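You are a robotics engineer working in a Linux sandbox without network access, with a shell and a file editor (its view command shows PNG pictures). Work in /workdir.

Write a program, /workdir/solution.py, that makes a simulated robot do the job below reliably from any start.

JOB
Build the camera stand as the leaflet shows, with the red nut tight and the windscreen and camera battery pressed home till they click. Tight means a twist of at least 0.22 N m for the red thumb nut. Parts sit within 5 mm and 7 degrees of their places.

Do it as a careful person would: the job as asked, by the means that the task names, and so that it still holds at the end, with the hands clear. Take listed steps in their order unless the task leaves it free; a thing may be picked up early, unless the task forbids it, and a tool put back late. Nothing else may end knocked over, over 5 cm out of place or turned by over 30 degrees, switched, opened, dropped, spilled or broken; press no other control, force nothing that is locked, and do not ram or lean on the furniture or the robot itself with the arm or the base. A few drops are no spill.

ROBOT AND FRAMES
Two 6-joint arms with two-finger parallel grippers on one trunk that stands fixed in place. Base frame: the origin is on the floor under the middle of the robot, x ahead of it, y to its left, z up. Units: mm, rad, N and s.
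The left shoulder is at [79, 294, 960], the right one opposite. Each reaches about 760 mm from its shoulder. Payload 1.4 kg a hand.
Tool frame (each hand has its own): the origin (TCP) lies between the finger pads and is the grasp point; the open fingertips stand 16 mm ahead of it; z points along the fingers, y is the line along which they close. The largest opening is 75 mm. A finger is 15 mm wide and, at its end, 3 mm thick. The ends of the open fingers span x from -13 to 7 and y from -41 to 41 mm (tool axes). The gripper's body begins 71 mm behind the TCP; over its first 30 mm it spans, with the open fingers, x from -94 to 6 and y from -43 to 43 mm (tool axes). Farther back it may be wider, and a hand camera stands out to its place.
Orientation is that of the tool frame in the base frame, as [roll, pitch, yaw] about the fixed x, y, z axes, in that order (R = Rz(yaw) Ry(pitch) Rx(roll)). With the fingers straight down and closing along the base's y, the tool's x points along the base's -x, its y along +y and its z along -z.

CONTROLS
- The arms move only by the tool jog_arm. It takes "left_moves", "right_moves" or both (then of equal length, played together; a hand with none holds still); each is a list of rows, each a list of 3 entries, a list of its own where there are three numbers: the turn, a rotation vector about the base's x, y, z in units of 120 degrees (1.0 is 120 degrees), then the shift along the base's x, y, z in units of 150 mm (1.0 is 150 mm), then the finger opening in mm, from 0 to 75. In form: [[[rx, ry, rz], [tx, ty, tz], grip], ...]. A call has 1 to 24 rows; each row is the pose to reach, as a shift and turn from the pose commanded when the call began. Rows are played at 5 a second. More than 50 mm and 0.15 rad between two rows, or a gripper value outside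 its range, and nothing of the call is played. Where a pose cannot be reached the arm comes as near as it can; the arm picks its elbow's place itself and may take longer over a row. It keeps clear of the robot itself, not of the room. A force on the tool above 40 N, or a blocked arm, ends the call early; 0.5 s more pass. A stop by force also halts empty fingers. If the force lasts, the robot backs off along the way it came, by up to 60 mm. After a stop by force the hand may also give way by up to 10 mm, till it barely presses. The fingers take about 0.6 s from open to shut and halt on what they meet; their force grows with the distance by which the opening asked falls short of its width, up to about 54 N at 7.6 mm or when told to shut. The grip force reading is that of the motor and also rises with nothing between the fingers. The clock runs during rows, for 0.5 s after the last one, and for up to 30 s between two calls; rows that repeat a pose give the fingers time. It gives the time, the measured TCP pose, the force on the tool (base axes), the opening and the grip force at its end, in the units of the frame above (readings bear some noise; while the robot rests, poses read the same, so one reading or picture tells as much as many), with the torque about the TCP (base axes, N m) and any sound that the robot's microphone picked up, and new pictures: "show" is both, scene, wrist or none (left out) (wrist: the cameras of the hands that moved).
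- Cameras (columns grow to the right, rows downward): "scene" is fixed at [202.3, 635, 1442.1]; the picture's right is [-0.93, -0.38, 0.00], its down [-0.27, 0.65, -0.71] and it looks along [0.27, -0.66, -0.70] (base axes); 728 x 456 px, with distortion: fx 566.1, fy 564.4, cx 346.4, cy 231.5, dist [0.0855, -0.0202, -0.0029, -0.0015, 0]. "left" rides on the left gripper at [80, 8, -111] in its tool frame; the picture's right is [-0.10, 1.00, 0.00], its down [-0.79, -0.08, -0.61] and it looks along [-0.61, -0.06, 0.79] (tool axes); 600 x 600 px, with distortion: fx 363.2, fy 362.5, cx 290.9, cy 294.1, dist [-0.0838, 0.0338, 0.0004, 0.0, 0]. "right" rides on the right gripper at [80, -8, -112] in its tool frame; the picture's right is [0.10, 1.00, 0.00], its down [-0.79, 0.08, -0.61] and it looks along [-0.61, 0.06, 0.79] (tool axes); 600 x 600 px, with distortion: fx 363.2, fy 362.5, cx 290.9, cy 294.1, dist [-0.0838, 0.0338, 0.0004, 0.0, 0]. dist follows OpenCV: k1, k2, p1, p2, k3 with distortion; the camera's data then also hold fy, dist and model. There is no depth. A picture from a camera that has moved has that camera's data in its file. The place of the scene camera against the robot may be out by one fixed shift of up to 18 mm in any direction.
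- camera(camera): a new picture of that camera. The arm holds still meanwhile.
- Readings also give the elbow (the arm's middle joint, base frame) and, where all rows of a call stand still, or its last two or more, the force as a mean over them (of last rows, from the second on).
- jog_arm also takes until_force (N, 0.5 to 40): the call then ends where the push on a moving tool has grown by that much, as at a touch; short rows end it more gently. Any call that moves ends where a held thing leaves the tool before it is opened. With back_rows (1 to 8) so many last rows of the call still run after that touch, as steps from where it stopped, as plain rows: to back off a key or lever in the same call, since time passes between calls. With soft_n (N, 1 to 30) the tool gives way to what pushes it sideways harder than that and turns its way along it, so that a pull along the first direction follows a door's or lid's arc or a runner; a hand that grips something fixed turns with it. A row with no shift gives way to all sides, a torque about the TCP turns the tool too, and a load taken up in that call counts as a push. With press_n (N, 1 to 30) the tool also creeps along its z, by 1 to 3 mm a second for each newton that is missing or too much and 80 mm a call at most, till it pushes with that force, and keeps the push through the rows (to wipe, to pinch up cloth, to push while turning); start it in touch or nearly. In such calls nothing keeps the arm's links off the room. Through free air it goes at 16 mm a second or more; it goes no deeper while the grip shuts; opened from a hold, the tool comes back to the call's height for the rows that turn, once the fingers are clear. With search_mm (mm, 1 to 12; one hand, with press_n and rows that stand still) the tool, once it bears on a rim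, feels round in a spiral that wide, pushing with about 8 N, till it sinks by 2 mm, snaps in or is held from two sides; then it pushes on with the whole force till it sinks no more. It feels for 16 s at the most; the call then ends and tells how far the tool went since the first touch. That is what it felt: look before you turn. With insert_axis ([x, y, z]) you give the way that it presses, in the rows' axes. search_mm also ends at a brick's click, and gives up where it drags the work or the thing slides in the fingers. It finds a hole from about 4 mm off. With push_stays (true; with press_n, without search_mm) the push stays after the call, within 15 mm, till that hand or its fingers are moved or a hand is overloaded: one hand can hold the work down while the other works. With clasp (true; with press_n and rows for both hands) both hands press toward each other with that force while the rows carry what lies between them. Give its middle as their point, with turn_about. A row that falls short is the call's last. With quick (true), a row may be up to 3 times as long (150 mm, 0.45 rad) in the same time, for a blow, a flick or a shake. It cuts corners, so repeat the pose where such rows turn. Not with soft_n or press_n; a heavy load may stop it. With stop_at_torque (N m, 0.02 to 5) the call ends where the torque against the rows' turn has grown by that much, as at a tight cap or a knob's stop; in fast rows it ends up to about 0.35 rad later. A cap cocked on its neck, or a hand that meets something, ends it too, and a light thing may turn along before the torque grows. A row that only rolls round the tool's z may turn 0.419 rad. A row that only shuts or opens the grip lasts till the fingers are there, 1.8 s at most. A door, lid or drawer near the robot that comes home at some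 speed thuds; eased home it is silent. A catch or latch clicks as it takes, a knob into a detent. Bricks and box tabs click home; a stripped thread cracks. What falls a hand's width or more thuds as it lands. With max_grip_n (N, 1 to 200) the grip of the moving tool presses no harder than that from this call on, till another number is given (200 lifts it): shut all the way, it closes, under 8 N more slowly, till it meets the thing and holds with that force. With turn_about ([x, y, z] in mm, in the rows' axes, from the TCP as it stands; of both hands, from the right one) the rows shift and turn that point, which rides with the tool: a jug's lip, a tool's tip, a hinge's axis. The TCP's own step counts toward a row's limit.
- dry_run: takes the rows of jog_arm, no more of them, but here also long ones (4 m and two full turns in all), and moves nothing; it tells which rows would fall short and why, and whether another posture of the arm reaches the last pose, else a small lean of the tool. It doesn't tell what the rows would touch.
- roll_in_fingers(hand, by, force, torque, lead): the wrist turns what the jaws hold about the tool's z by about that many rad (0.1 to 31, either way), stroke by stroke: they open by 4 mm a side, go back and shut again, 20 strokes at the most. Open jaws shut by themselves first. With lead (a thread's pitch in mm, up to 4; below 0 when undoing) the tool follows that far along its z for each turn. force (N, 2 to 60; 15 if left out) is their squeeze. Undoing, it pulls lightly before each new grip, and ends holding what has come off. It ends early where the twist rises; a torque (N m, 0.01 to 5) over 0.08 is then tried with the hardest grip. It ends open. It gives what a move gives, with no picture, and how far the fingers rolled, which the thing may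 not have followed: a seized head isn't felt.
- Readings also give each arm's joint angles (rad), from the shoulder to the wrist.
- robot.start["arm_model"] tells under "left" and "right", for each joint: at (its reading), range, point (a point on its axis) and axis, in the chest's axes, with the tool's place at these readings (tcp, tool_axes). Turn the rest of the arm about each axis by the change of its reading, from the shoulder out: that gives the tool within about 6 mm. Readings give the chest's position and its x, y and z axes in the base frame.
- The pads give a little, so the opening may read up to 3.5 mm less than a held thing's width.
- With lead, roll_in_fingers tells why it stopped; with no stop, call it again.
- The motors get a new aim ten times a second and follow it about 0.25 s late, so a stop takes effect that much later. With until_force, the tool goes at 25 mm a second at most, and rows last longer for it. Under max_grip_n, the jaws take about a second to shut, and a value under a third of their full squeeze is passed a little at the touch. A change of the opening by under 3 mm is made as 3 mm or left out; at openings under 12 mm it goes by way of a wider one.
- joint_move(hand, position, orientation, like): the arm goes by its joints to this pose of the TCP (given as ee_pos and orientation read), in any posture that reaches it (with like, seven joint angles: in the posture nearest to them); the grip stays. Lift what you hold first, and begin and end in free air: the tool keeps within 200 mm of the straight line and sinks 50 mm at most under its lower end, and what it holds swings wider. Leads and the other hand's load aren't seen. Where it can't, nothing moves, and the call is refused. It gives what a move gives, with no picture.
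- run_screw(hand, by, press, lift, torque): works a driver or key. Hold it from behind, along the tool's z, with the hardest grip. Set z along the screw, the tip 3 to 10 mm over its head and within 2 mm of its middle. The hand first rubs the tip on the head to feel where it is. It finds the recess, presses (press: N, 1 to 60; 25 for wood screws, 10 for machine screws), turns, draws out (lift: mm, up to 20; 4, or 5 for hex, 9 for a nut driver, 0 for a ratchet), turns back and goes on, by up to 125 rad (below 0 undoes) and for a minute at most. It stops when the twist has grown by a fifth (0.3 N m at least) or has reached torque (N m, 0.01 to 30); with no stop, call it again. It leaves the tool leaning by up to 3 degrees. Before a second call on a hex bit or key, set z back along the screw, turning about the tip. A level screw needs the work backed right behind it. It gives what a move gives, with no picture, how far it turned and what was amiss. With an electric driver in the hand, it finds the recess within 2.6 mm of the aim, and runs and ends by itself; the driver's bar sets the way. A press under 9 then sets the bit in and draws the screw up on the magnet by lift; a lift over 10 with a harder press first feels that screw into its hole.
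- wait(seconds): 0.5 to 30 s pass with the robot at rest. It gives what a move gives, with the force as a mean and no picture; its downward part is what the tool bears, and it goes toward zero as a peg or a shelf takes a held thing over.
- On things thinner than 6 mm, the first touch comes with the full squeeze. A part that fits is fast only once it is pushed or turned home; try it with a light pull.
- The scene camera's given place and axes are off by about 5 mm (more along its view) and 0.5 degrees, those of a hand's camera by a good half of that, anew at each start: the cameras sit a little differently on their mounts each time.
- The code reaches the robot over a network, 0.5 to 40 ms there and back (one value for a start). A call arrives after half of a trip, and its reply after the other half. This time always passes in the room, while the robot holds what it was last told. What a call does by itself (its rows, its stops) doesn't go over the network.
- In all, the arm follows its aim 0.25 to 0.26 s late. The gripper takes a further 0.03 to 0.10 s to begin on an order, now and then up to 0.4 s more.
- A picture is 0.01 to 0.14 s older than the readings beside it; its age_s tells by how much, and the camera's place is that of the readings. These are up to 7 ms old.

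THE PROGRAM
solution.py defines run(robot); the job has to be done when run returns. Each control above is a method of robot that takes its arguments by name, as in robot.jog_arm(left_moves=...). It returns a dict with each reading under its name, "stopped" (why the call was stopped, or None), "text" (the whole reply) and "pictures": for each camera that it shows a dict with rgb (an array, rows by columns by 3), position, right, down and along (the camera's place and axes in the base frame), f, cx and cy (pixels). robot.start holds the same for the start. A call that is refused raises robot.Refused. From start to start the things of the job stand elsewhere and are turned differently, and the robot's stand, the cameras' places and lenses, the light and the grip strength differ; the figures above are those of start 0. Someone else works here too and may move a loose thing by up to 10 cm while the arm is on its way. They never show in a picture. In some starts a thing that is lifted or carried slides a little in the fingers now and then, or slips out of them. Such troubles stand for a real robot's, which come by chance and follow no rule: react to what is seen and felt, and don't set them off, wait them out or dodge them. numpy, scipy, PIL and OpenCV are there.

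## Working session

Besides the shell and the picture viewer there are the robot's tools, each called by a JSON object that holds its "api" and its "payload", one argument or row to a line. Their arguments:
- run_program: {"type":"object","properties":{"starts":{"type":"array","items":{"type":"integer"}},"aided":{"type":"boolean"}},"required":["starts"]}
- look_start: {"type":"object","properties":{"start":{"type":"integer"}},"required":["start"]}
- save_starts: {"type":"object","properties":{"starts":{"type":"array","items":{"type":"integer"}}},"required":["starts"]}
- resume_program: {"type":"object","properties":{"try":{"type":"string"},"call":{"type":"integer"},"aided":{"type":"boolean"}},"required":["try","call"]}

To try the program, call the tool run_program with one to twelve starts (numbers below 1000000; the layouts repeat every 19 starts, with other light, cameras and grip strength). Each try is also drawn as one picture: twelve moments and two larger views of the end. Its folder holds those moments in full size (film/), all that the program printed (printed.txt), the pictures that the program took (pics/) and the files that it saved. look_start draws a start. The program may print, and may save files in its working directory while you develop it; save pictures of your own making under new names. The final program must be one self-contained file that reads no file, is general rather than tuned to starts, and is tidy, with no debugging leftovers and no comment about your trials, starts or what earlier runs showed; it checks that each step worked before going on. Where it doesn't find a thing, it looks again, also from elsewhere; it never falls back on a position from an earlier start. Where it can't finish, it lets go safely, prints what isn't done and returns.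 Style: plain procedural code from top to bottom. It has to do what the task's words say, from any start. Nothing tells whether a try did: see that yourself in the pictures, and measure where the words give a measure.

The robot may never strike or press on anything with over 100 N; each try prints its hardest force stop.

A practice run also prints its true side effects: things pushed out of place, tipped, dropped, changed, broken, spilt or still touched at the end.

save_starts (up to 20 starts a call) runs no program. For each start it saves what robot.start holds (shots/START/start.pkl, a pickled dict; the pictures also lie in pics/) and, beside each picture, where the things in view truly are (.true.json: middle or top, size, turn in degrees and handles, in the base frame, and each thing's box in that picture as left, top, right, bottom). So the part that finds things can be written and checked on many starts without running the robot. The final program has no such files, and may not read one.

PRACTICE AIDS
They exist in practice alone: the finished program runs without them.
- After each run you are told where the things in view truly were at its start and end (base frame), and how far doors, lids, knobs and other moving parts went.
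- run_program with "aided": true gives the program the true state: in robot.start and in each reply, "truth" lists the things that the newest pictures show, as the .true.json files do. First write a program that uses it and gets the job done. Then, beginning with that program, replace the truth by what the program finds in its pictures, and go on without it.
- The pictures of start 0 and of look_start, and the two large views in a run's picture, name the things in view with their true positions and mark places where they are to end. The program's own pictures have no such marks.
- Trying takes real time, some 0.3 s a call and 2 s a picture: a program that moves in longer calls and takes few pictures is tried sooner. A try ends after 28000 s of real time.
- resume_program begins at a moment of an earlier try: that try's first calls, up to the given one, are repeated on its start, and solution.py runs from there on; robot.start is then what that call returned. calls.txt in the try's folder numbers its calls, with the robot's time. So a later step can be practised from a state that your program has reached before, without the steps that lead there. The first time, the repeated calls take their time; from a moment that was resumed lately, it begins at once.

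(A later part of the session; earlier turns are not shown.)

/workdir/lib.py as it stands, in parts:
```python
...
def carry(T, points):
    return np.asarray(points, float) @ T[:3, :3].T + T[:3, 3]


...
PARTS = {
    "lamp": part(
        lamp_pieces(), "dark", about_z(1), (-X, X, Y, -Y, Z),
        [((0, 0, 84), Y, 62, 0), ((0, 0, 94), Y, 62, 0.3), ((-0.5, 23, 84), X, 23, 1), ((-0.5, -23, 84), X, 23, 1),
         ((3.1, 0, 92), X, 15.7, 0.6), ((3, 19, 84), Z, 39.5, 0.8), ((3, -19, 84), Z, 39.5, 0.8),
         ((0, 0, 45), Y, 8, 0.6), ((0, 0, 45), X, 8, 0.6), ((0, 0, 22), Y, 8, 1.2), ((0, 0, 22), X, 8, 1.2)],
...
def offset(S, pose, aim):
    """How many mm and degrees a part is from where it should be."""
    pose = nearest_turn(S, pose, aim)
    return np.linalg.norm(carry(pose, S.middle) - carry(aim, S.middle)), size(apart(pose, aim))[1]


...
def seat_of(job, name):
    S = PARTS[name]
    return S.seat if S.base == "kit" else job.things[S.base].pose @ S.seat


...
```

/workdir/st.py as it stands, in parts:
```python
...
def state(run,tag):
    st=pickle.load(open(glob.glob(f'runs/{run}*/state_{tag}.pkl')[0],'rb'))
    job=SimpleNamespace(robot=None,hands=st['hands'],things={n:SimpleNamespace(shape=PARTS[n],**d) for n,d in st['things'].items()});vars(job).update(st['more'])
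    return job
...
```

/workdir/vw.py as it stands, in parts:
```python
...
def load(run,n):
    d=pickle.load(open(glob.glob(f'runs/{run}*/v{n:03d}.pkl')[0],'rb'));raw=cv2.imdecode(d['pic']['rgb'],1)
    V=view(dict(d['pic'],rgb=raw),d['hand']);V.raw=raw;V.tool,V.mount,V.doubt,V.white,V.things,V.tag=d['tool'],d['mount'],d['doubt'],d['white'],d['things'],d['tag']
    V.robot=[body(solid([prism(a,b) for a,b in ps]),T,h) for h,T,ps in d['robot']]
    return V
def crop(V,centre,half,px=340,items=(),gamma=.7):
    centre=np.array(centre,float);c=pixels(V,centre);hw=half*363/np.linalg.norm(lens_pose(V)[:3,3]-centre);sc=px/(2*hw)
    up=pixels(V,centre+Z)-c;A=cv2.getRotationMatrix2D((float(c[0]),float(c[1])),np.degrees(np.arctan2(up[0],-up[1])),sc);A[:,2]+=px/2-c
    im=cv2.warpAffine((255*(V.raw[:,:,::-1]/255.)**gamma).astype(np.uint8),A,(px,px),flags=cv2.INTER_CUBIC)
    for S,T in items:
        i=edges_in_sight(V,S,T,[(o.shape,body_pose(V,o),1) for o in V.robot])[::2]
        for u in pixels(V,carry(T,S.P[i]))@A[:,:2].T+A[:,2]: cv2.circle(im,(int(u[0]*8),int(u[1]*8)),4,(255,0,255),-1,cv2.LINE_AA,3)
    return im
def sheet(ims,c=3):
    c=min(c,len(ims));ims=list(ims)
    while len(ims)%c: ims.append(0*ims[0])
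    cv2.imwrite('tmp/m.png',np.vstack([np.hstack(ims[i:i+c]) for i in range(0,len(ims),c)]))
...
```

```bash
cd /workdir && cat src/f_motion.py src/g_looking.py; cat dev.py vw.py
```

```text
# ---------------------------------------------------------------- free room

SHELF = solid([box(-200, 163, -600, 600, 600, 872), box(-200, 135, -420, 420, 600, 925)])
LINK_RADIUS = 48.0


def place_of(job, b):
    return tool_pose(job.hands[b.hand]) @ b.pose if b.hand else b.pose


def arm_solids(hand, q=None, opening=None, bare=False):
    """The gripper and the links of an arm, each with its pose in the kit frame."""
    T, joints = forward(hand.name, posture(hand) if q is None else q)
    back = inv(kit_pose(hand))
    links = solid([limb(a, b, LINK_RADIUS - 6) for a, b in zip(joints[0], joints[0, 1:])])
    return [(gripper(hand.width if opening is None else opening, bare), back @ T[0]), (links, back)]


def obstacles(job, hand, skip=(), other_arm=True):
    found = [(S, np.eye(4)) for S in (*FIXTURES, LEAFLET, TRAY)] + [(SHELF, inv(kit_pose(hand)))]
    found += [(b.shape, place_of(job, b)) for name, b in job.things.items()
              if name not in skip and b.hand != hand.name]
    return found + (arm_solids(job.hands[OTHER[hand.name]]) if other_arm else [])


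def room(points, solids, cap=30.0, floor=True):
    """For each set of points, their least distance from the solids; the ground counts as a little farther."""
    flat = points.reshape(-1, 3)
    least = np.minimum(flat[:, 2] - ground(flat, 3) + 2.5, cap) if floor else np.full(len(flat), cap)
    x, y, z = np.ascontiguousarray(flat.T)
    for S, pose in solids:
        corners = carry(pose, S.corners)
        low, high = corners.min(0) - cap, corners.max(0) + cap
        near = np.flatnonzero((x > low[0]) & (x < high[0]) & (y > low[1]) & (y < high[1])
                              & (z > low[2]) & (z < high[2]))
        if len(near):
            least[near] = np.minimum(least[near], distance(S, carry(inv(pose), flat[near])))
    return least.reshape(points.shape[:-1]).min(-1)


def spread_over(poses, points):
    return points @ poses[:, :3, :3].transpose(0, 2, 1) + poses[:, None, :3, 3]


def clearance(hand, q, solids, opening, load=None):
    """How near the arm comes to the solids in each posture."""
    T, joints = forward(hand.name, q)
    back = inv(kit_pose(hand))
    links = np.concatenate([np.linspace(joints[:, k], joints[:, k + 1], n, axis=1)[:, skip:]
                            for k, n, skip in ((0, 6, 3), (1, 7, 1), (2, 3, 1), (3, 2, 1))], 1)
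    fingers = np.vstack([points + side * opening / 2 * Y for side, points in FINGER_SKIN.items()])
    least = np.minimum(room(spread_over(back @ T, fingers), solids),
                       room(spread_over(back @ T, PALM_SKIN), solids, 34) - 4)
    if load is not None:
        least = np.minimum(least, room(spread_over(back @ T, load), solids))
    return np.minimum(least, room(carry(back, links), solids, 30 + LINK_RADIUS) - LINK_RADIUS)


def load_skin(job, hand):
    b = job.things.get(hand.load)
    return None if b is None else carry(b.pose, b.shape.skin[::3])


# ---------------------------------------------------------------- moving

def absorb(job, reply):
    for hand in job.hands.values():
        take_reading(hand, reply)
    job.heard += reply["text"].lower()


def play(job, hand, poses, may_stop=False, **options):
    """Sends the tool through poses, given as they are read. Tells whether it was stopped on the way."""
    poses = [T for a, b in zip([hand.aim, *poses], poses) for T in steps_to(a, apart(a, b), 45, 0.14)]
    for k in range(0, len(poses), 24):
        steps = [apart(hand.aim, T) for T in poses[k:k + 24]]
        rows = [[(s[3:] / np.radians(120)).tolist(), (s[:3] / 150).tolist(), float(hand.grip)] for s in steps]
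        reply = job.robot.jog_arm(**{hand.name + "_moves": rows}, **options)
        absorb(job, reply)
        aim, short = poses[k:k + 24][-1], "out of reach" in reply["text"]
        bumped, hand.leans = "leant on" in reply["text"] and not hand.leans, "leant on" in reply["text"]
        hand.aim = hand.read if reply["stopped"] or short and size(apart(hand.read, aim))[0] > 6 else aim
        if hand.load and hand.grip == 0 and lost_load(hand, reply):
            name, hand.load = hand.load, None
            forget(job, name)
            raise Trouble(f"the {name} slipped out of the {hand.name} hand")
        if reply["stopped"]:
            if may_stop:
                return True
            raise Trouble(f"the {hand.name} arm was stopped: {reply['stopped']}")
        if bumped or short and size(apart(hand.read, aim))[0] > (6 if "other arm" in reply["text"] else 20):
            raise Trouble(f"the {hand.name} arm does not get through")
    return False


def forget(job, name):
    """Strikes a part from those whose places are known, and notes where to look for it first."""
    job.lost[name] = place_of(job, job.things.pop(name))


def lost_load(hand, reply):
    return hand.width < min(2, hand.held_width / 3) or "left the" in str(reply["stopped"])


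def steps_to(start, step, length, angle=0.1):
    count = int(max(size(step)[0] / length, np.linalg.norm(step[3:]) / angle)) + 1
    return [shove(start, step * k / count) for k in range(1, count + 1)]


def reading_at(hand, pose):
    q = postures_for(hand, pose)
    if leeway(q)[0] < -0.06:
        raise Trouble(f"a pose is out of the {hand.name} arm's reach")
    return readings_for(hand, q)[0]


def glide(job, hand, pose, length=12.0, hold=1, **options):
    """Moves the tool in a straight line by as much as it is away from the pose."""
    poses = steps_to(hand.aim, apart(hand.read, reading_at(hand, pose)), length)
    return play(job, hand, poses + poses[-1:] * hold, **options)


def withdraw(job, hand, pose, length):
    """Glides to a pose or, at the end of its reach, as far toward it as the arm goes."""
    if leeway(postures_for(hand, pose))[0] > -0.05:
        glide(job, hand, pose, length)
    else:
        shift = kit_pose(hand)[:3, :3] @ apart(tool_pose(hand), pose)[:3]
        play(job, hand, steps_to(hand.aim, np.r_[shift, 0, 0, 0], length))


def home_in(job, hand, pose, tip):
    """Brings a point that rides with the tool onto its place against the joints' friction, each time from above."""
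    goal, lever = reading_at(hand, pose), frame(tip)
    for gain in (0.9, 0.6, 0.5):
        error = apart(hand.read @ lever, goal @ lever)
        if np.linalg.norm(error[:2]) < 0.7 and abs(error[2]) < 2 and size(error)[1] < 1:
            return
        aim = shove(hand.aim @ lever, gain * error) @ inv(lever)
        play(job, hand, steps_to(hand.aim, apart(hand.aim, raised(aim, 12)), 8)
             + [raised(aim, height) for height in (12, 9, 6, 4, 2.5, 1.5, 0.7, 0)])


def twists(hand, q, tip):
    """For each posture, the joints' torques (N mm) that one newton downward at the tip calls for."""
    q = np.atleast_2d(q)[:, None] + 1e-4 * np.eye(7, 6, -1)
    heights = (forward(hand.name, q.reshape(-1, 6))[0][:, 2] @ np.r_[tip, 1]).reshape(-1, 7)
    return (heights[:, :1] - heights[:, 1:]) / 1e-4


def leaning(hand, pose, tip, force):
    """The command that makes the soft joints press straight down at the tip while the tool is read at this pose."""
    q = backward(hand.name, pose)
    return forward(hand.name, q + force * twists(hand, q, tip) / STIFFNESS)[0][0]


def set_grip(job, hand, opening, **options):
    hand.grip = opening
    play(job, hand, [hand.aim] * 2, **options)


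def between(hand, postures):
    """Closely spaced postures along straight lines in the joints, and how far along each one is."""
    q = [postures[0][None]]
    for a, b in zip(postures, postures[1:]):
        q.append(np.linspace(a, b, int(np.abs((b - a) * [650, 600, 450, 260, 220, 130]).max() / 14) + 2)[1:])
    q = np.vstack(q)
    T = forward(hand.name, q)[0]
    shifts = np.linalg.norm(np.diff(T[:, :3, 3], axis=0), axis=1)
    turns = np.linalg.norm(np.diff(T[:, :3, :3], axis=0), axis=(1, 2)) / np.sqrt(2)
    return q, np.r_[0, np.cumsum(np.maximum(shifts, 300 * turns) + 1e-6)]


def detours(hand, start, goal):
    """Lists of postures to pass through, the plainest first."""
    def lifted(q, height):
        up = backward(hand.name, raised(forward(hand.name, q)[0][0], height))
        return up[0] if leeway(up)[0] > 0.03 else q - [0, height / 450, 0, 0, 0, 0]

    yield []
    heights = (0, 40, 90, 160, 240)
    for a, b in sorted(((a, b) for a in heights for b in heights), key=sum)[1:]:
        yield [lifted(start, a), lifted(goal, b)]
    chance = np.random.default_rng(0)
    for _ in range(120):
        middle = (start + goal) / 2 + chance.normal(size=6) * [0.4, 0.3, 0.3, 0.4, 0.4, 0.4] - [0, 0.45, 0, 0, 0, 0]
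        yield [lifted(start, chance.choice(heights[:3])), middle, lifted(goal, chance.choice(heights[:3]))]


def travel(job, hand, pose, opening=None):
    """Takes the hand to a pose along a way that keeps clear of all that is known, slowly where it is close."""
    start, goal = posture(hand), postures_for(hand, pose)[0]
    solids, load = obstacles(job, hand), load_skin(job, hand)
    opening = hand.grip if opening is None else opening
    wide, best = max(hand.width, opening), None
    for through in detours(hand, start, goal):
        if through and leeway(np.array(through)).min() < min(0, leeway(start[None])[0] - 0.01):
            continue
        q, along = between(hand, [start, *through, goal])
        free = clearance(hand, q, solids, wide, load)
        needed = np.minimum(20, np.minimum(free[0] - 1 + 0.2 * along, free[-1] - 1 + 0.2 * (along[-1] - along)))
        spare = (free - needed).min()
        if (free > np.minimum(needed - 8, 7)).all() and (best is None or spare > best[0]):
            best = spare, q, along, free
        if spare >= 0:
            break
    if best is None:
        hand.shunned += [pose] * 2
        raise Trouble(f"no free way for the {hand.name} arm")
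    _, q, along, free = best
    marks = [0.0]
    while marks[-1] < along[-1]:
        near, gone, to_go = free[np.abs(along - marks[-1]) < 40].min(), marks[-1], along[-1] - marks[-1]
        marks.append(gone + min(np.clip(1.3 * near, 10, 36), 12 + 0.6 * gone, 6 + 0.5 * to_go))
    poses = readings_for(hand, np.array([np.interp(marks[1:], along, angles) for angles in q.T]).T)
    slack = apart(hand.read, hand.aim)
    hand.grip = opening
    play(job, hand, [shove(T, slack * max(0, 0.8 - 0.2 * k)) for k, T in enumerate([*poses, *[poses[-1]] * 2])])
    hand.aim = shove(hand.aim, 0.3 * apart(hand.aim, hand.read))


def park(job, hand):
    """Takes the hand up and out to its own side."""
    rest = inv(kit_pose(hand)) @ frame((290, 420 * SIDE[hand.name], 1010)) @ spin(Y, 180)
    if size(apart(tool_pose(hand), rest))[0] > 30:
        travel(job, hand, rest)


# ---------------------------------------------------------------- looking

GAZE = unit(np.array([0, -0.33, 1.0]))
BOARD_POINTS = np.array([p for p in level_grid(BOARD, 15, 0).reshape(-1, 3) if not within(PLATE, p, 15)])


def body_pose(V, b):
    return V.tool @ b.pose if b.hand else b.pose


def robot_bodies(job, V):
    """The grippers and links as bodies that may hide things."""
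    found = []
    for hand in job.hands.values():
        own = V.hand == hand.name
        (fingers, pose), (links, back) = arm_solids(hand, bare=own)
        found += [body(fingers, np.eye(4), hand.name)] if own else [body(fingers, pose), body(links, back)]
    return found


def things_as_seen(job, views, skip=()):
    own = {V.hand for V in views}
    return [b if b.hand in own else body(b.shape, place_of(job, b)) for name, b in job.things.items()
            if name in PARTS and name not in skip]


def snap(job, hand):
    return view(job.robot.camera(camera=hand.name)["pictures"][hand.name], hand.name)


def fit_kit(V, others, sigmas, start=np.zeros(6)):
    trial, kit = copy(V), body(KIT, np.eye(4))
    settle([trial], [kit], sigmas, others, start)
    trial.share, trial.seen, trial.met = kit.share, kit.seen, kit.met
    return trial


def look(job, hand, V=None):
    """Takes a picture and finds from the kit's edges where it was taken from."""
    V = V or snap(job, hand)
    expect(hand, V)
    V.robot, others = robot_bodies(job, V), things_as_seen(job, [V])
    best = fit_kit(V, others, (6, 5, 4, 3, 2, 1.5, 1, 1))
    if best.share < 0.72 and best.seen > 80:
        unsure, wide, chance = copy(hand), copy(V), np.random.default_rng(0)
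        unsure.doubt = hand.doubt + np.diag(np.r_[np.zeros(18), np.full(6, 0.012 ** 2)])
        expect(unsure, wide)
        for _ in range(14):
            start = chance.multivariate_normal(np.zeros(6), wide.doubt)
            trial = fit_kit(wide, others, (14, 10, 7, 5, 3, 2, 1.5, 1, 1), start)
            if trial.share > best.share + 0.1 and trial.seen > 0.7 * best.seen:
                best, hand.doubt = trial, unsure.doubt if trial.share > 0.55 else hand.doubt
            if best.share > 0.72:
                break
    V.share = best.share
    if best.share > 0.55:
        learn(hand, best)
        V = best
    board = BOARD_POINTS[in_sight(V, BOARD_POINTS, [(b.shape, body_pose(V, b), 3) for b in V.robot + others])]
    if len(board) > 40 or hand.white is None:
        hand.white = np.median(sample(V.rgb, pixels(V, board)) if len(board) else V.rgb.reshape(-1, 3), 0)
    V.white = hand.white
    return V


def viewpoint(job, hand, points, distances, cost=None, skip=(), keep_off=()):
    """A tool pose from which the hand's camera sees the points.

    The cost rates the directions toward the camera; the arm keeps off the given solids as well as it can.
    """
    target = points.mean(0)
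    headings, rolls = np.radians(np.arange(0, 360, 15)), np.radians(np.arange(0, 360, 30))
    heading, rise, span, roll = (a.ravel() for a in np.meshgrid(
        headings, np.radians([12, 25, 40, 55, 70]), distances, rolls))
    back = np.c_[np.cos(rise) * np.cos(heading), np.cos(rise) * np.sin(heading), np.sin(rise)]
    level = unit(np.cross(Z, back))
    right = np.cos(roll)[:, None] * level + np.sin(roll)[:, None] * np.cross(back, level)
    lenses = np.tile(np.eye(4), (len(back), 1, 1))
    lenses[:, :3, :3] = np.stack([right, np.cross(right, back), -back], 2) @ np.array([X, np.cross(GAZE, X), GAZE])
    lenses[:, :3, 3] = target + span[:, None] * back
    poses = lenses @ inv(hand.mount)
    q = postures_for(hand, poses)
    costs = (0.15 * np.linalg.norm(q - posture(hand), axis=1) + 3 * np.maximum(0, 0.35 - leeway(q))
             + 0.004 * np.abs(span - distances[0]) + (0 if cost is None else cost(back)))
    for T in hand.shunned:
        costs += 2.5 * alike(poses, T, 80, 25)
    order = np.argsort(costs)
    order = order[leeway(q[order]) > 0.1]
    solids, screens = obstacles(job, hand), obstacles(job, hand, (*skip, "unknown"))
    best = np.inf, None
    for batch in batches(order, 60):
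        if not len(batch) or costs[batch[0]] > best[0]:
            break
        spare = clearance(hand, q[batch], keep_off, WIDEST)
        fits = (spare > -2) & (clearance(hand, q[batch], solids, WIDEST, load_skin(job, hand)) > 20)
        for k, crowding in zip(batch[fits], np.maximum(0, 20 - spare[fits])):
            eye = lenses[k, :3, 3]
            covered = np.any([hidden(S, carry(inv(T), points), carry(inv(T), eye), 0) for S, T in screens], 0)
            best = min(best, (costs[k] + 3 * covered.mean() + 0.05 * crowding, poses[k]), key=lambda choice: choice[0])
    if best[1] is None:
        raise Trouble(f"the {hand.name} camera finds no place to look from")
    return best[1]


def from_above(back):
    return 3 * (1 - back[:, 2])


def aslant(back):
    return 3 * np.abs(back[:, 2] - 0.65)


def look_at(job, points, distances, cost, skip=()):
    """Looks at points with the hand on their side of the table."""
    hand = job.hands["left" if carry(kit_pose(job.hands["left"]), points.mean(0))[1] > 0 else "right"]
    park(job, job.hands[OTHER[hand.name]])
    travel(job, hand, viewpoint(job, hand, points, distances, cost, skip), WIDEST)
    return look(job, hand)


def greenness(V):
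    r, g, b = V.rgb.transpose(2, 0, 1)
    return np.clip((g - np.maximum(r, b)) / (g + 15), 0, 0.25)


def fit_plate(job, hand, V):
    """Finds the kit from the plate's green patch in this view, and learns the arm's errors from it."""
    V.tool, V.mount = tool_pose(hand), hand.mount
    green = greenness(V)
    outlines = cv2.findContours((green > 0.11).astype(np.uint8), cv2.RETR_EXTERNAL, cv2.CHAIN_APPROX_NONE)[0]
    patch = shape([*KIT.pieces[:1], painted(box(*PLATE, 0, PLATE_TOP), None, 1000)])
    for outline in sorted(outlines, key=cv2.contourArea, reverse=True)[:2]:
        middle, sides, angle = cv2.minAreaRect(on_level(V, outline[:, 0], PLATE_TOP)[:, :2].astype(np.float32))
        if not (85 < min(sides) < 140 and 150 < max(sides) < 220):
            continue
        heading = (angle + (90 if sides[0] > sides[1] else 0) + 90) % 180 - 90
        trial = copy(hand)
        trial.kit = kit_pose(hand) @ frame((*middle, 0)) @ spin(Z, heading) @ frame((-np.mean(GREEN[:2]), 0, 0))
        rough = copy(V)
        rough.tone = cv2.merge([200 * green] * 3)
        expect(trial, rough)
        settle([rough], [body(patch, np.eye(4))], (20, 15, 10, 6, 4, 3, 2, 1.5),
               [body(gripper(hand.width, True), np.eye(4), hand.name)])
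        learn(trial, rough)
        job.hands[hand.name] = trial
        fitted = look(job, trial, V)
        if fitted.share > 0.6:
            return fitted
        job.hands[hand.name] = hand
    return None


def find_kit(job, name):
    """Lets one hand look over the table till it has the plate well in view."""
    for x, y in ((0, 0), (0, 0), (0, 130), (0, -130), (-90, 0), (90, 0), (0, 250), (0, -250)):
        hand = job.hands[name]
        patch = carry(frame((x - 20, y, PLATE_TOP)), square(50, 80, 0))
        travel(job, hand, viewpoint(job, hand, patch, (400, 450), from_above), WIDEST)
        V = snap(job, hand)
        fit_mount(hand, V)
        V = fit_plate(job, hand, V)
        if V:
            return V
    raise Trouble("the stand plate is not to be found")


# ======== practice only ========
import pickle, time, traceback, os, base64, sys
np.set_printoptions(precision=1, suppress=True, linewidth=220)
LOGF = open("log.txt", "w", buffering=1)
DEV = SimpleNamespace(calls=0, time=0, job=None, n=0, depth=0, views=[], last=None)
def say(*a): print(f"[{DEV.calls} {DEV.time:.0f}s]" + " " * DEV.depth, *a, file=LOGF)
def short(s): return "(%.1f %.1f %.1f|%.1f %.1f %.1f)" % (*s[:3], *np.degrees(s[3:6]))
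class Spy:
    def __init__(s, robot): s.r = robot; s.start = robot.start; s.Refused = robot.Refused
    def __getattr__(s, k):
        f = getattr(s.r, k)
        def g(**kw):
            r = f(**kw); DEV.calls += 1; DEV.time = r.get("time", DEV.time); DEV.last = r
            if k != "camera":
                extra = [l for l in r["text"].split("\n") if not l.startswith(("left_", "right_", "chest", "time", "left joints", "right joints"))]
                opts = {a: b for a, b in kw.items() if not a.endswith("_moves")}
                h = "left" if "left_moves" in kw or kw.get("hand") == "left" else "right"
                if extra or r["stopped"]:
                    say("   >", k, h, opts, "F", r.get(h + "_wrist_force"), "T", r.get(h + "_wrist_torque"), "w", r.get(h + "_width"), r.get(h + "_gripper_force"), "|", extra)
            return r
        return g
def traced(name, tell):
    f = globals()[name]
    def g(*a, **k):
        say(name, tell(*a, **k)); DEV.depth += 0
        try: return f(*a, **k)
        finally: DEV.depth -= 1
    globals()[name] = g
def tilt_of(T): return "p%s tilt%.0f az%.0f" % (T[:3, 3], np.degrees(np.arccos(-T[2, 2])), np.degrees(np.arctan2(T[1, 2], T[0, 2])))
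traced("take", lambda job, hand, name, grasp, width, slant=np.eye(4), excess=3: f"{name} {hand.name} w{width}{' PINCH' * (excess > 3)} slant{np.degrees(rotvec(slant)).round()}{slant[2, 3]:.0f} {tilt_of(place_of(job, job.things[name]) @ grasp)} grasp {grasp[:3, 3]} {grasp[:3, 2]}")
traced("put_in", lambda job, name: f"{name} {tilt_of(seat_of(job, name) @ inv(job.things[name].pose))}")
traced("set_down", lambda job, hand, pose: f"{pose[:3, 3]}")
traced("hand_over", lambda job, giver, grasp, width, meeting: f"{tilt_of(meeting @ inv(job.things[giver.load].pose))}")
traced("let_go", lambda job, hand: f"F {hand.force} slack {short(apart(hand.read, hand.aim))}")
_play = play
PLAYS = open("plays.pkl", "wb")
def play(job, hand, poses, *a, **k):
    try: return _play(job, hand, poses, *a, **k)
    finally:
        pickle.dump(dict(call=DEV.calls, hand=hand.name, aim=hand.aim, last=poses[-1], read=hand.read, force=hand.force, torque=hand.torque, load=hand.load, width=hand.width,
                         joints=DEV.last.get(hand.name + "_joint angles"), still=len(poses) > 1 and np.allclose(poses[-1], poses[-2])), PLAYS); PLAYS.flush()
_view = view
def view(picture, hand):
    V = _view(picture, hand); V.raw = picture["rgb"]; V.pic = {k: v for k, v in picture.items() if k != "rgb"}
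    return V
def draw(V, items, centre, half, px=260):
    c = pixels(V, np.array(centre, float)); hw = half * 363 / np.linalg.norm(lens_pose(V)[:3, 3] - centre); sc = px / (2 * hw)
    up = pixels(V, np.array(centre, float) + Z) - c; a = np.degrees(np.arctan2(up[0], -up[1]))
    A = cv2.getRotationMatrix2D((float(c[0]), float(c[1])), a, sc); A[:, 2] += px / 2 - c
    im = cv2.warpAffine((255 * (V.raw[:, :, ::-1] / 255.) ** 0.7).astype(np.uint8), A, (px, px), flags=cv2.INTER_CUBIC)
    for S, T in items:
        i = edges_in_sight(V, S, T, [(o.shape, body_pose(V, o), 1) for o in V.robot])[::2]
        for u in pixels(V, carry(T, S.P[i])) @ A[:, :2].T + A[:, 2]: cv2.circle(im, (int(u[0] * 8), int(u[1] * 8)), 4, (255, 0, 255), -1, cv2.LINE_AA, 3)
    return im
def keep_view(V, job, tag):
    DEV.n += 1
    things = {n: (b.hand, b.pose, place_of(job, b)) for n, b in job.things.items() if n in PARTS}
    pickle.dump(dict(pic=dict(V.pic, rgb=cv2.imencode(".png", V.raw)[1]), hand=V.hand, tool=V.tool, mount=V.mount, doubt=V.doubt, things=things, white=V.white, tag=tag,
                     robot=[(o.hand, o.pose, [(p["low"], p["high"]) for p in o.shape.pieces]) for o in V.robot]), open("v%03d.pkl" % DEV.n, "wb"))
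_observe = observe
def observe(job, hands, spreads):
    before = [tool_pose(h) for h in hands]
    views, bodies = _observe(job, hands, spreads)
    ims = []
    for V in views:
        keep_view(V, job, list(spreads))
        poses = [(b.shape, next(W.tool for W in views if W.hand == b.hand) @ b.pose if b.hand else b.pose) for b in bodies.values()][::-1]
        S, T = poses[0]
        ims.append(draw(V, poses, carry(T, S.middle) if len(views) == 1 else (T[:3, 3] * 2 + carry(T, S.middle)) / 3, min(S.radius + 15, 60)))
    cv2.imwrite("o%03d.jpg" % DEV.n, np.hstack(ims))
    say(f"o{DEV.n:03d}", " ".join(f"{V.hand[0]} kit{V.share:.2f} {short(apart(T, V.tool))}" for V, T in zip(views, before)), " ".join(f"{n} {b.share:.2f}/{b.seen} {short(b.went)}" for n, b in bodies.items()))
    return views, bodies
_misfit = misfit
def misfit(job, hands, name, height):
    pose, step = _misfit(job, hands, name, height); say("misfit", height, short(step), "F", hands[0].force); return pose, step
_home_in = home_in
def home_in(job, hand, pose, tip, **k):
    c = DEV.calls; _home_in(job, hand, pose, tip, **k); say("home_in", DEV.calls - c, short(apart(tool_pose(hand) @ frame(tip), pose @ frame(tip))))
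_sink = sink
def sink(job, hand, home):
    c = DEV.calls; r = _sink(job, hand, home); say("sink", DEV.calls - c, "reached %.1f" % r, short(apart(home, tool_pose(hand))), "F", hand.force); return r
_leaning = leaning
def leaning(hand, pose, tip, force):
    if force: say("  lean", force, "tip", carry(tool_pose(hand), tip), "F", hand.force)
    return _leaning(hand, pose, tip, force)
_twist_on = twist_on
def twist_on(hand):
    t = _twist_on(hand); say("  twist %.2f w %.1f" % (t, hand.width)); return t
traced("press_home", lambda job, name: name)
traced("hunt", lambda job, name, views=(): name)
traced("put_aside", lambda job, hand: hand.load)
_adopt = adopt
def adopt(job, name, found):
    _adopt(job, name, found); b = found[0]; say("  adopt", name, carry(b.pose, b.shape.middle), "up", b.pose[2, :3], "%.2f %.2f %d" % (b.share, b.match, b.seen), [round(float(b.score)) for b in found[:3]])
_look_at = look_at
def look_at(job, points, *a):
    V = _look_at(job, points, *a); keep_view(V, job, "look_at"); say("  look_at v%03d" % DEV.n, V.hand, points.mean(0), "kit %.2f" % V.share); return V
def attempt(job, step, *arguments):
    try:
        step(job, *arguments); return True
    except (Trouble, job.robot.Refused, ValueError, LookupError, cv2.error) as trouble:
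        say("TROUBLE", *[f"{f.name}:{f.lineno}" for f in traceback.extract_tb(sys.exc_info()[2]) if f.name != "g"][1:], repr(trouble)); print(f"[{DEV.calls}] {trouble}"[:110]); return False
_hollow_match = hollow_match; DEV.hollow = []
def hollow_match(V, S, pose, others):
    h = _hollow_match(V, S, pose, others); DEV.hollow.append(round(float(h), 1)); return h
_make_sure = make_sure
def make_sure(job, name):
    b = job.things[name]; r = [round(float(s)) for s, _ in b.rivals]; T = b.pose; c = DEV.calls; _make_sure(job, name); say("make_sure", name, r, DEV.hollow, "calls", DEV.calls - c, "changed", differ(b.shape, T, b.pose, 6, 25))
traced("shake", lambda job, hand, tip, radius: f"{radius} slack {short(apart(hand.read, hand.aim))} F {hand.force}")
def snapshot(job, tag):
    state = dict(hands=job.hands, things={n: {k: v for k, v in vars(b).items() if k != "shape"} for n, b in job.things.items() if n in PARTS}, calls=DEV.calls, n=DEV.n,
                 more={k: v for k, v in vars(job).items() if k not in ("robot", "hands", "things", "views")})
    pickle.dump(state, open(f"state_{tag}.pkl", "wb")); say("STATE", tag, DEV.calls)
_mount = mount
def mount(job, name, tries):
    snapshot(job, name + (str(tries) if tries else "")); _mount(job, name, tries + RESUMED.pop(name, 0))
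    say("DONE", name, "offset %.1f mm %.1f deg" % offset(PARTS[name], job.things[name].pose, seat_of(job, name)))
    if name == STOP_AFTER: raise SystemExit
RESUMED = {}
_search = search
def search(job, name, views, *a):
    if not DEV.views: DEV.views = list(views)
    return _search(job, name, views, *a)
_survey = survey
def survey(job):
    DEV.job = job
    if STATE is None:
        DEV.views = []; _survey(job); views = DEV.views
        for V in views: keep_view(V, job, "survey")
        say("survey", " ".join("%.2f" % V.share for V in views), "missing", [n for n in PARTS if n not in job.things])
        return views
    st = pickle.loads(base64.b64decode(STATE))
    job.hands = st["hands"]; job.things = {n: SimpleNamespace(shape=PARTS[n], **d) for n, d in st["things"].items()}; vars(job).update(st["more"]); DEV.calls = st["calls"]; DEV.n = st["n"]
    if FROM[-1].isdigit(): RESUMED[FROM[:-1]] = int(FROM[-1])
_run = run
def run(robot):
    t = time.time()
    try: _run(Spy(robot)); snapshot(DEV.job, 'end')
    except SystemExit: snapshot(DEV.job, 'end')
    except Exception:
        say(*[f"{f.name}:{f.lineno}" for f in traceback.extract_tb(sys.exc_info()[2])], repr(sys.exc_info()[1])); print(repr(sys.exc_info()[1]))
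        if DEV.job: snapshot(DEV.job, "end")
    say("END real %.0f s" % (time.time() - t))
STATE, FROM, STOP_AFTER = None, None, None
from lib import *
import pickle,glob,sys
np.set_printoptions(precision=2,suppress=True,linewidth=200)
def load(run,n):
    d=pickle.load(open(glob.glob(f'runs/{run}*/v{n:03d}.pkl')[0],'rb'));raw=cv2.imdecode(d['pic']['rgb'],1)
    V=view(dict(d['pic'],rgb=raw),d['hand']);V.raw=raw;V.tool,V.mount,V.doubt,V.white,V.things,V.tag=d['tool'],d['mount'],d['doubt'],d['white'],d['things'],d['tag']
    V.robot=[body(solid([prism(a,b) for a,b in ps]),T,h) for h,T,ps in d['robot']]
    return V
def crop(V,centre,half,px=340,items=(),gamma=.7):
    centre=np.array(centre,float);c=pixels(V,centre);hw=half*363/np.linalg.norm(lens_pose(V)[:3,3]-centre);sc=px/(2*hw)
    up=pixels(V,centre+Z)-c;A=cv2.getRotationMatrix2D((float(c[0]),float(c[1])),np.degrees(np.arctan2(up[0],-up[1])),sc);A[:,2]+=px/2-c
    im=cv2.warpAffine((255*(V.raw[:,:,::-1]/255.)**gamma).astype(np.uint8),A,(px,px),flags=cv2.INTER_CUBIC)
    for S,T in items:
        i=edges_in_sight(V,S,T,[(o.shape,body_pose(V,o),1) for o in V.robot])[::2]
        for u in pixels(V,carry(T,S.P[i]))@A[:,:2].T+A[:,2]: cv2.circle(im,(int(u[0]*8),int(u[1]*8)),4,(255,0,255),-1,cv2.LINE_AA,3)
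    return im
def sheet(ims,c=3):
    c=min(c,len(ims));ims=list(ims)
    while len(ims)%c: ims.append(0*ims[0])
    cv2.imwrite('tmp/m.png',np.vstack([np.hstack(ims[i:i+c]) for i in range(0,len(ims),c)]))
if __name__=='__main__':
    sheet([cv2.resize(load(sys.argv[1],int(n)).raw[::-1,::-1,::-1],(400,400),interpolation=cv2.INTER_AREA) for n in sys.argv[2:]])
```

```bash
cd /workdir && sed -n '/STATE battery /,$p' runs/051_start168/log.txt | cut -c1-230 | head -90
```

```text
[354 859s] STATE battery 354
[354 859s] make_sure battery [695] [-1.0, 1.0] calls 0 changed False
[354 859s] take battery right w25.0 slant[0. 0. 0.]0 p[ -16.2 -225.8   17.2] tilt0 az160 grasp [-11.7   0.   27. ] [1. 0. 0.]
[357 868s] o108 r kit0.75 (-0.3 0.8 0.3|-0.1 0.0 0.1) battery 1.00/92 (-0.2 -0.4 0.6|-1.4 0.5 -0.0)
[362 874s] o109 r kit0.85 (0.1 0.1 -0.8|0.0 -0.0 -0.0) battery 0.80/76 (0.4 -0.1 -0.3|-0.1 -1.1 -0.2)
[362 874s] put_in battery p[-30.7   1.6 229.2] tilt68 az-2
[366 885s] o111 r kit0.00 (-1.5 0.8 0.0|-0.1 0.1 0.2) l kit0.83 (0.8 1.3 -0.6|0.1 0.1 0.1) camera 0.80/529 (-0.0 -0.1 -0.1|-0.0 -0.0 0.1) battery 0.75/142 (-0.5 0.0 1.2|-0.5 0.1 -0.2)
[366 885s] misfit 24 (8.7 -2.0 -14.3|0.2 -10.3 -4.9) F [-0.9 -0.6  1. ]
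[368 891s] home_in 2 (-0.3 0.1 0.4|-0.2 -0.5 -0.2)
[370 891s] o113 r kit0.00 (-0.6 0.1 -0.4|-0.1 0.0 0.1) l kit0.84 (0.6 0.9 0.1|-0.0 0.0 0.1) camera 0.91/338 (0.0 -0.0 0.1|-0.1 0.1 0.3) battery 0.68/117 (-3.0 0.1 3.9|0.4 6.1 -0.2)
[370 891s] misfit 24 (-1.4 0.5 0.7|0.1 1.5 -2.0) F [-2.3 -4.4 -0.2]
[372 896s] home_in 2 (-0.2 -0.5 -0.9|-0.1 0.2 0.2)
[374 896s] o115 r kit0.00 (-0.3 0.2 -0.3|-0.0 0.0 0.1) l kit0.85 (0.2 0.6 0.1|0.0 0.0 0.1) camera 0.90/346 (0.0 -0.1 0.0|-0.0 -0.0 0.0) battery 0.60/120 (-0.5 -0.1 -0.4|-0.5 1.7 0.1)
[374 896s] misfit 24 (-1.1 -0.5 -2.0|0.5 4.0 -0.3) F [-0.6 -0.1  2.3]
[376 902s] home_in 2 (-0.1 -0.0 0.4|0.2 -0.3 0.1)
[378 902s] o117 r kit0.00 (-1.0 0.6 -0.3|-0.1 0.1 0.1) l kit0.85 (0.3 0.5 0.0|-0.0 0.0 0.0) camera 0.92/337 (0.1 -0.1 -0.0|-0.0 -0.0 0.1) battery 0.64/111 (0.3 -0.0 0.1|0.1 -1.7 0.2)
[378 902s] misfit 24 (-1.1 -0.3 0.6|0.0 1.0 0.3) F [-0.4  0.6  2. ]
[380 907s]   lean 2 tip [-15.5   2.  214.1] F [-2.4 -0.7  7.4]
[381 908s]   lean 4 tip [-16.7   2.1 214. ] F [-0.6 -1.8  2.2]
[382 910s]   lean 6 tip [-17.8   2.3 213.1] F [2.2 3.9 5.8]
[383 912s]   lean 8 tip [-18.2   2.  212.2] F [-0.9 -2.5  6.3]
[384 913s]   lean 10 tip [-18.6   1.5 211.3] F [-0.6 -1.  10.3]
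[385 915s]   lean 12 tip [-18.7   0.6 209.9] F [-1.2 -1.7 13.2]
[386 917s]   lean 14 tip [-19.2   0.9 208.7] F [-1.1 -0.7 16.4]
[387 919s]   lean 16 tip [-19.4   0.8 207.9] F [-1.7 -2.  17.7]
[388 920s]   lean 16 tip [-20.2  -0.1 205.6] F [-1.4 -1.5 19.6]
[389 922s]   lean 16 tip [-20.2  -0.8 203.5] F [-2.  -0.8 20.7]
[390 923s]   lean 18 tip [-19.8  -0.7 202.8] F [-2.3 -1.4 20.2]
[391 925s]   lean 18 tip [-20.3  -1.1 200.6] F [-1.7 -1.1 20.7]
[392 926s]   lean 20 tip [-20.3  -1.1 200.2] F [-1.3  0.3 23. ]
[393 928s]   lean 22 tip [-20.6  -0.9 199.6] F [-0.9  0.1 22.4]
[394 929s]   lean 24 tip [-21.2  -0.9 198.7] F [-0.6 -1.6 24.6]
[395 931s]   lean 26 tip [-21.7  -1.  197.6] F [-0.6 -0.8 28.2]
[396 933s]   lean 28 tip [-22.2  -0.8 196.9] F [ 0.1 -0.8 29.5]
[398 939s] sink 20 reached -1.7 (3.9 0.2 13.3|0.1 -3.7 -0.4) F [-2.2 -2.4  6.7]
[400 939s] o119 r kit0.00 (-0.8 -0.0 0.5|-0.1 0.0 0.0) l kit0.83 (-0.0 0.1 -0.2|-0.1 0.1 -0.0) camera 0.90/359 (0.2 -0.0 0.0|0.0 -0.2 -0.2) battery 0.81/47 (0.1 0.1 -0.1|1.0 -0.9 -0.2)
[400 939s] misfit 0 (-2.5 0.3 -13.8|1.1 -0.5 -0.6) F [-2.2 -2.4  6.7]
[400 939s] let_go F [-2.2 -2.4  6.7] slack (-5.1 -0.5 -15.2|-1.8 3.5 1.3)
[404 943s] o121 r kit0.00 (-0.6 -0.2 -1.2|-0.2 0.2 0.1) l kit0.80 (-0.0 0.0 0.2|-0.0 0.0 -0.0) camera 0.84/366 (0.0 0.2 0.3|-0.2 0.1 0.5) battery 0.69/97 (0.5 -0.1 -0.6|0.2 -1.4 0.4)
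[404 943s] press_home battery
[407 952s] o122 r kit0.75 (0.4 -0.9 0.2|-0.1 -0.0 -0.1) camera 0.83/292 (-0.2 -0.1 -0.1|-0.2 0.3 -0.1) battery 0.68/72 (0.5 -0.4 0.3|-0.2 -1.1 -0.2)
[409 958s] home_in 2 (-0.2 0.5 -0.3|-0.0 0.1 -0.0)
[409 958s]   lean 2 tip [-21.7  -0.3 232.6] F [3.4 4.6 2.1]
[410 960s]   lean 5 tip [-24.1  -1.6 228.9] F [1.6 1.4 1.6]
[411 962s]   lean 8 tip [-26.6  -3.4 223. ] F [-1.6 -0.8  1.4]
[412 964s]   lean 11 tip [-26.6  -2.2 220.8] F [-4.3 -2.3  9.7]
[413 965s]   lean 14 tip [-27.2  -1.6 219.8] F [-1.7 -0.4 16.9]
[414 967s]   lean 17 tip [-27.   -1.1 219.2] F [-3.6 -0.6 19.1]
[415 969s]   lean 20 tip [-27.5  -1.1 217.4] F [-6.1 -2.3 22.3]
[416 970s]   lean 23 tip [-27.8  -1.5 213.7] F [-6.9 -2.3 22.9]
[417 972s]   lean 26 tip [-28.4  -1.8 210.7] F [-7.5 -2.8 27.1]
[421 978s] o123 r kit0.79 (-0.6 0.4 0.9|0.1 0.0 0.1) camera 0.82/298 (-0.1 0.3 -0.6|-0.2 0.3 0.1) battery 0.74/57 (0.1 0.3 -0.5|-0.1 0.4 0.1)
[421 978s] DONE battery offset 2.5 mm 2.3 deg
[422 984s] STATE end 422
[422 984s] END real 1787 s
```

```bash
cd /workdir && for s in 167 169 174 175; do echo == $s; grep -B8 -A6 TROUBLE runs/051_start$s/log.txt | cut -c1-230; done
```

```text
== 167
[117 260s] o040 r kit0.74 (-0.5 0.7 0.3|0.0 -0.0 0.1) l kit0.90 (-0.2 -0.2 -0.1|-0.0 -0.0 -0.0) lamp 0.91/635 (-0.0 0.0 0.0|0.0 0.0 0.0) diffuser 0.94/233 (-0.0 0.1 -0.3|-0.2 -0.2 -0.2)
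[117 260s] misfit 42 (-0.0 -0.4 -0.3|-0.1 -0.0 -0.1) F [-7.6 -5.7 -0.7]
[119 264s]   lean 2 tip [ 56.7  80.7 112.1] F [5.1 2.9 3.8]
[120 265s] shake 2 slack (-1.1 -4.6 -8.7|-1.6 1.3 -0.8) F [2.2 1.5 2.1]
[121 271s]   lean 2 tip [ 55.2  78.5 111.2] F [2.1 1.6 3.6]
[122 272s] shake 3.5 slack (-2.0 -5.2 -8.3|-1.6 1.2 -0.7) F [2.6 1.5 3.7]
[123 277s]   lean 2 tip [ 55.   78.1 111.5] F [5.7 5.  3.8]
[125 279s] sink 8 reached 37.2 (0.9 2.6 38.3|0.8 -1.0 0.5) F [7.5 3.7 2.6]
[126 281s] TROUBLE mount:2519 mount:2363 bring_home:2283 put_in:2162 Trouble('the diffuser does not enter its seat')
[126 281s] STATE diffuser1 126
[130 285s] o041 r kit0.63 (0.0 -0.4 -0.4|-0.1 0.1 -0.0) diffuser 1.00/109 (-0.1 0.0 0.0|-0.0 -0.4 0.0)
[130 285s] hand_over p[-132.5 -283.   184.9] tilt59 az79
[134 302s] o042 r kit0.90 (-0.7 1.5 -0.7|-0.0 0.1 0.4) diffuser 1.00/110 (0.1 -0.0 -0.2|-0.0 -0.2 0.0)
[134 302s] take diffuser left w55.0 slant[0. 0. 0.]0 p[-115.  -255.9  192.1] tilt59 az-65 grasp [ 2.3 -0.   5.6] [-0.9  0.   0.5]
[136 308s] o043 l kit0.85 (1.3 0.1 1.1|-0.1 -0.2 0.2) diffuser 0.91/117 (-0.1 0.0 0.0|0.0 -0.2 -0.2)
== 169
[350 905s] o102 r kit0.89 (0.0 -0.2 -0.1|0.0 0.0 0.0) nut 0.89/107 (-0.0 0.1 -0.0|0.1 -0.2 -0.5) post 1.00/100 (0.0 -0.0 -0.0|0.0 -0.0 0.0) arm 0.87/556 (0.0 -0.1 0.0|-0.0 -0.0 -0.0)
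[351 907s]    > jog_arm right {'max_grip_n': 25, 'stop_at_torque': 0.15} F [-6.4, -1.0, 0.2] T [0.06, -0.1, -0.07] w 33.2 23.1 | ['stopped in row 5 (right hand): the torque grew by the amount asked; the commanded pose is now the m
[351 907s]   twist -0.11 w 33.2
[355 912s]   twist 0.22 w 32.2
[356 913s]   twist 0.32 w 32.2
[357 914s]   twist 0.40 w 32.2
[358 916s]   twist 0.49 w 32.2
[362 919s] o103 r kit0.75 (-0.3 0.2 0.2|0.0 0.0 0.0) nut 0.92/106 (0.4 0.1 -0.2|0.0 -0.4 6.3) post 0.91/147 (-0.0 -0.0 -0.0|0.1 -0.1 0.2) arm 0.88/566 (-0.1 0.1 0.1|-0.0 -0.0 0.0)
[362 919s] TROUBLE mount:2519 mount:2370 Trouble('the nut does not sit in its place')
[362 919s] STATE nut1 362
[364 921s] hunt nut
[366 924s]   look_at v104 right [ 58.1  -2.3 193.6] kit 0.86
[366 924s]   adopt nut [ 57.8  -1.3 195.1] up [0. 0. 1.] 0.96 0.86 115 [142]
[368 928s]   look_at v105 right [ 57.9  -1.6 194.4] kit 0.84
[368 928s]   adopt nut [ 59.8   1.2 191.9] up [0. 0. 1.] 0.95 0.93 213 [241]
--
[403 984s] o115 r kit0.84 (-0.5 0.8 -0.2|0.0 -0.0 0.1) l kit0.86 (0.5 0.6 0.2|-0.0 0.0 0.1) arm 0.90/563 (-0.1 0.2 0.1|0.0 -0.0 0.1) camera 0.83/354 (-0.1 -0.0 0.1|0.2 -0.0 0.2)
[403 984s] misfit 0 (0.5 0.3 -1.0|-0.2 -0.1 0.5) F [-0.3  0.   1.5]
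[403 984s] let_go F [-0.3  0.   1.5] slack (2.9 0.9 0.2|-0.2 -0.2 -0.4)
[407 988s] o117 r kit0.83 (0.0 -0.8 -0.3|-0.1 0.0 -0.1) l kit0.87 (0.2 0.4 -0.1|0.0 0.1 0.0) arm 0.88/577 (0.0 0.1 -0.0|-0.1 0.0 0.1) camera 0.92/539 (0.1 -0.0 -0.0|0.0 -0.0 -0.0)
[407 988s] make_sure camera [478, 405, 316, 185] [-1.0, 1.0] calls 0 changed False
[407 988s] DONE camera offset 0.5 mm 0.7 deg
[407 988s] STATE battery 407
[411 1003s]   look_at v118 right [ 120.6 -334.7    1.6] kit 0.74
[411 1003s] TROUBLE mount:2519 mount:2363 bring_home:2278 pick_up:1949 make_sure:2511 make_sure:1915 Trouble('the battery is not where it was')
[411 1003s] STATE battery1 411
[413 1005s] hunt battery
[415 1010s]   look_at v119 right [ 118.2 -338.5    0.9] kit 0.92
[415 1010s]   adopt battery [  69.3 -412.9    2.5] up [-1.  -0.   0.1] 0.99 0.91 114 [165, 113, 104]
[417 1015s]   look_at v120 right [  71.4 -409.     3.3] kit 0.83
[417 1015s]   adopt battery [  69.4 -412.9    1.5] up [-1. -0.  0.] 0.88 0.82 276 [318]
== 174
[443 1062s]   lean 24 tip [-27.9   0.6 185.7] F [ 3.6 -2.4 18.5]
[444 1064s]   lean 26 tip [-28.8   0.2 184.8] F [ 3.5 -2.  19.3]
[445 1066s]   lean 28 tip [-29.2   0.4 183.9] F [ 5.2 -3.2 21.3]
[447 1073s] sink 23 reached -14.7 (-0.0 -2.9 1.8|-0.2 0.0 -1.0) F [-3.1  3.1  6.3]
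[449 1073s] o124 l kit0.00 (0.7 1.5 0.8|-0.0 -0.1 0.3) r kit0.79 (0.2 -0.3 -0.2|0.0 0.0 0.0) camera 0.94/305 (-0.2 -0.3 0.1|-0.1 0.3 0.1) battery 0.96/54 (0.5 0.1 -0.3|-0.1 -0.6 0.4)
[449 1073s] misfit 0 (-2.4 1.3 -3.5|-0.9 4.5 2.4) F [-3.1  3.1  6.3]
[449 1073s] let_go F [-3.1  3.1  6.3] slack (-6.7 0.6 -15.7|2.0 3.3 -1.4)
[450 1075s]    > jog_arm left {'max_grip_n': 200} F [-0.4, -0.5, -0.2] T [-0.02, -0.03, 0.02] w 33.9 0.0 | ["left hand out of reach, approached as far as the arm can: row 1 (row 1: the arm can't take that pose from this posture; s
[450 1075s] TROUBLE mount:2519 mount:2363 bring_home:2283 put_in:2167 let_go:1884 back_off:1877 set_grip:915 play:2441 play:848 Trouble('the left arm does not get through')
[450 1075s] STATE battery1 450
[454 1080s] hunt battery
[458 1090s]   look_at v125 left [-21.5   0.1 213.6] kit 0.87
[458 1090s]   adopt battery [-24.3   0.1 221.6] up [ 0.1 -0.   1. ] 1.00 0.00 76 [82]
[460 1094s]   look_at v126 left [-25.6   3.9 223.8] kit 0.92
[460 1094s]   adopt battery [-21.1  -0.1 218.6] up [ 0.1 -0.   1. ] 0.99 0.88 156 [142]
== 175
[18 45s]   adopt lamp [ 122.2 -110.    12.3] up [ 1. -0. -0.] 0.83 0.94 842 [1035]
[18 45s]   adopt camera [-143.2   73.7   29.1] up [ 0. -0.  1.] 0.87 0.71 1050 [1135, 1023, 844]
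[18 45s] survey 0.86 0.91 0.90 0.78 0.89 0.84 0.83 missing []
[18 45s] STATE lamp 18
[18 45s] make_sure lamp [1035] [] calls 0 changed False
[18 45s] take lamp right w62.0 slant[0. 0. 0.]0 p[ 148.3 -115.2   18.2] tilt45 az-10 grasp [ 5.4  0.  78.6] [-0.7  0.   0.7]
[20 80s] o008 r kit0.87 (2.8 1.9 0.7|0.2 -0.4 0.2) lamp 0.95/267 (0.1 -0.0 -0.1|-0.0 -0.0 -0.0)
[25 88s]    > jog_arm right {} F [1.6, 1.0, -1.0] T [-0.03, 0.02, 0.0] w 0.0 35.3 | ['stopped in row 7 (right hand): the held thing left the tool; the commanded pose is now the measured one']
[25 88s] TROUBLE mount:2519 mount:2363 bring_home:2278 pick_up:1956 glide:876 play:2441 play:842 Trouble('the lamp slipped out of the right hand')
[25 88s] STATE lamp1 25
[29 93s] hunt lamp
[31 98s]   look_at v009 right [ 122.7 -110.5   38.1] kit 0.89
[31 98s]   adopt lamp [ 120.3 -109.1   12. ] up [ 1. -0.  0.] 0.98 0.95 280 [451, 234]
[33 101s]   look_at v010 right [ 143.8 -110.4   12. ] kit 0.92
[33 101s]   adopt lamp [ 119.7 -109.4   11.6] up [ 1.  0. -0.] 0.94 0.93 606 [807]
```

```bash
cd /workdir && cat st.py; cat > tmp/q1.py <<'E'
import sys; sys.path.insert(0,'.')
from st import *
job=state('051_start169','nut1')
b=job.things['nut']; print(b.pose, seat_of(job,'nut'), offset(PARTS['nut'],b.pose,seat_of(job,'nut')), job.fast)
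E
python tmp/q1.py; sed -n '/TROUBLE.*nut does not sit/,/DONE nut/p' runs/051_start169/log.txt | cut -c1-200; grep -h "DONE nut" runs/05[01]*/log.txt runs/049*/log.txt | awk '{print $6,$8}' | tr '\n' ';'
```

```text
from lib import *
import lib,pickle,glob,sys,time
np.set_printoptions(precision=2,suppress=True,linewidth=200)
def state(run,tag):
    st=pickle.load(open(glob.glob(f'runs/{run}*/state_{tag}.pkl')[0],'rb'))
    job=SimpleNamespace(robot=None,hands=st['hands'],things={n:SimpleNamespace(shape=PARTS[n],**d) for n,d in st['things'].items()});vars(job).update(st['more'])
    return job
def tilt_of(T): return "p%s tilt%.0f az%.0f" % (T[:3, 3].round(0), np.degrees(np.arccos(-T[2, 2])), np.degrees(np.arctan2(T[1, 2], T[0, 2])))
def why(job,hand,T,width,lift,by,skip):
    solids=obstacles(job,hand,skip,False)
    qs=[postures_for(hand,t[None]) for t in (T,backed(T,APPROACH),raised(T,lift))]
    return tilt_of(T),'q',qs[0][0],'margin',[round(leeway(q)[0],2) for q in qs],'free',[round(clearance(hand,q,solids,opened(width,by))[0],1) for q in qs]
[[  1.    -0.    -0.03  60.53]
 [  0.     1.    -0.03   2.45]
 [  0.03   0.03   1.   181.62]
 [  0.     0.     0.     1.  ]] [[  1.    -0.    -0.02  58.39]
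 [  0.     1.    -0.01  -2.2 ]
 [  0.02   0.01   1.   182.64]
 [  0.     0.     0.     1.  ]] (np.float64(5.002133905290506), np.float64(1.2139956888074166)) {'windscreen', 'nut'}
[362 919s] TROUBLE mount:2519 mount:2370 Trouble('the nut does not sit in its place')
[362 919s] STATE nut1 362
[364 921s] hunt nut
[366 924s]   look_at v104 right [ 58.1  -2.3 193.6] kit 0.86
[366 924s]   adopt nut [ 57.8  -1.3 195.1] up [0. 0. 1.] 0.96 0.86 115 [142]
[368 928s]   look_at v105 right [ 57.9  -1.6 194.4] kit 0.84
[368 928s]   adopt nut [ 59.8   1.2 191.9] up [0. 0. 1.] 0.95 0.93 213 [241]
[370 932s] o106 r kit0.89 (0.2 -0.3 0.4|0.1 -0.0 -0.0) nut 0.93/107 (-0.2 0.2 0.0|0.4 0.1 -0.9) post 0.95/103 (0.0 -0.0 -0.0|-0.1 0.0 0.1)
[372 936s]    > jog_arm right {'max_grip_n': 25, 'stop_at_torque': 0.15} F [4.8, 0.6, 0.6] T [0.11, 0.03, -0.1] w 32.9 24.9 | ['stopped in row 3 (right hand): the torque grew by the amount asked; the 
[372 936s]   twist -0.07 w 32.9
[376 941s]   twist 0.39 w 32.5
[377 942s]   twist 0.26 w 32.2
[378 944s]   twist 0.45 w 31.5
[382 947s] o107 r kit0.78 (-0.3 -0.3 0.0|0.0 0.1 -0.0) nut 0.89/105 (0.5 0.2 -0.1|0.2 -0.2 2.1) post 0.96/153 (-0.1 0.0 0.0|0.1 0.0 -0.1) arm 0.88/554 (-0.1 -0.2 0.2|-0.0 -0.0 -0.0)
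[382 947s] DONE nut offset 4.5 mm 1.6 deg
0.5 1.9;1.0 2.2;1.5 2.0;4.5 1.6;1.5 1.6;1.3 1.6;0.7 0.9;0.9 1.4;0.4 2.1;0.6 2.5;1.3 1.6;0.5 2.2;0.8 2.1;3.0 0.9;0.7 2.0;1.4 2.3;3.0 1.6;1.1 1.9;2.0 2.4;1.4 0.8;3.0 0.9;1.6 1.1;1.6 1.4;1.7 1.9;
```

```bash
cd /workdir && cat > tmp/q2.py <<'E'
import sys; sys.path.insert(0,'.')
from vw import *
ims=[]
for n in (109,110,111,112,113,114,115,116,117,118,119,121):
    V=load('051_start168',n)
    h,p,T=V.things['battery']
    ims.append(crop(V,carry(T,PARTS['battery'].middle),40,260,[(PARTS['battery'],T)]))
    cv2.putText(ims[-1],str(n),(4,16),0,0.5,(255,255,255))
sheet(ims,4)
E
python tmp/q2.py
```

```text
(no output)
```

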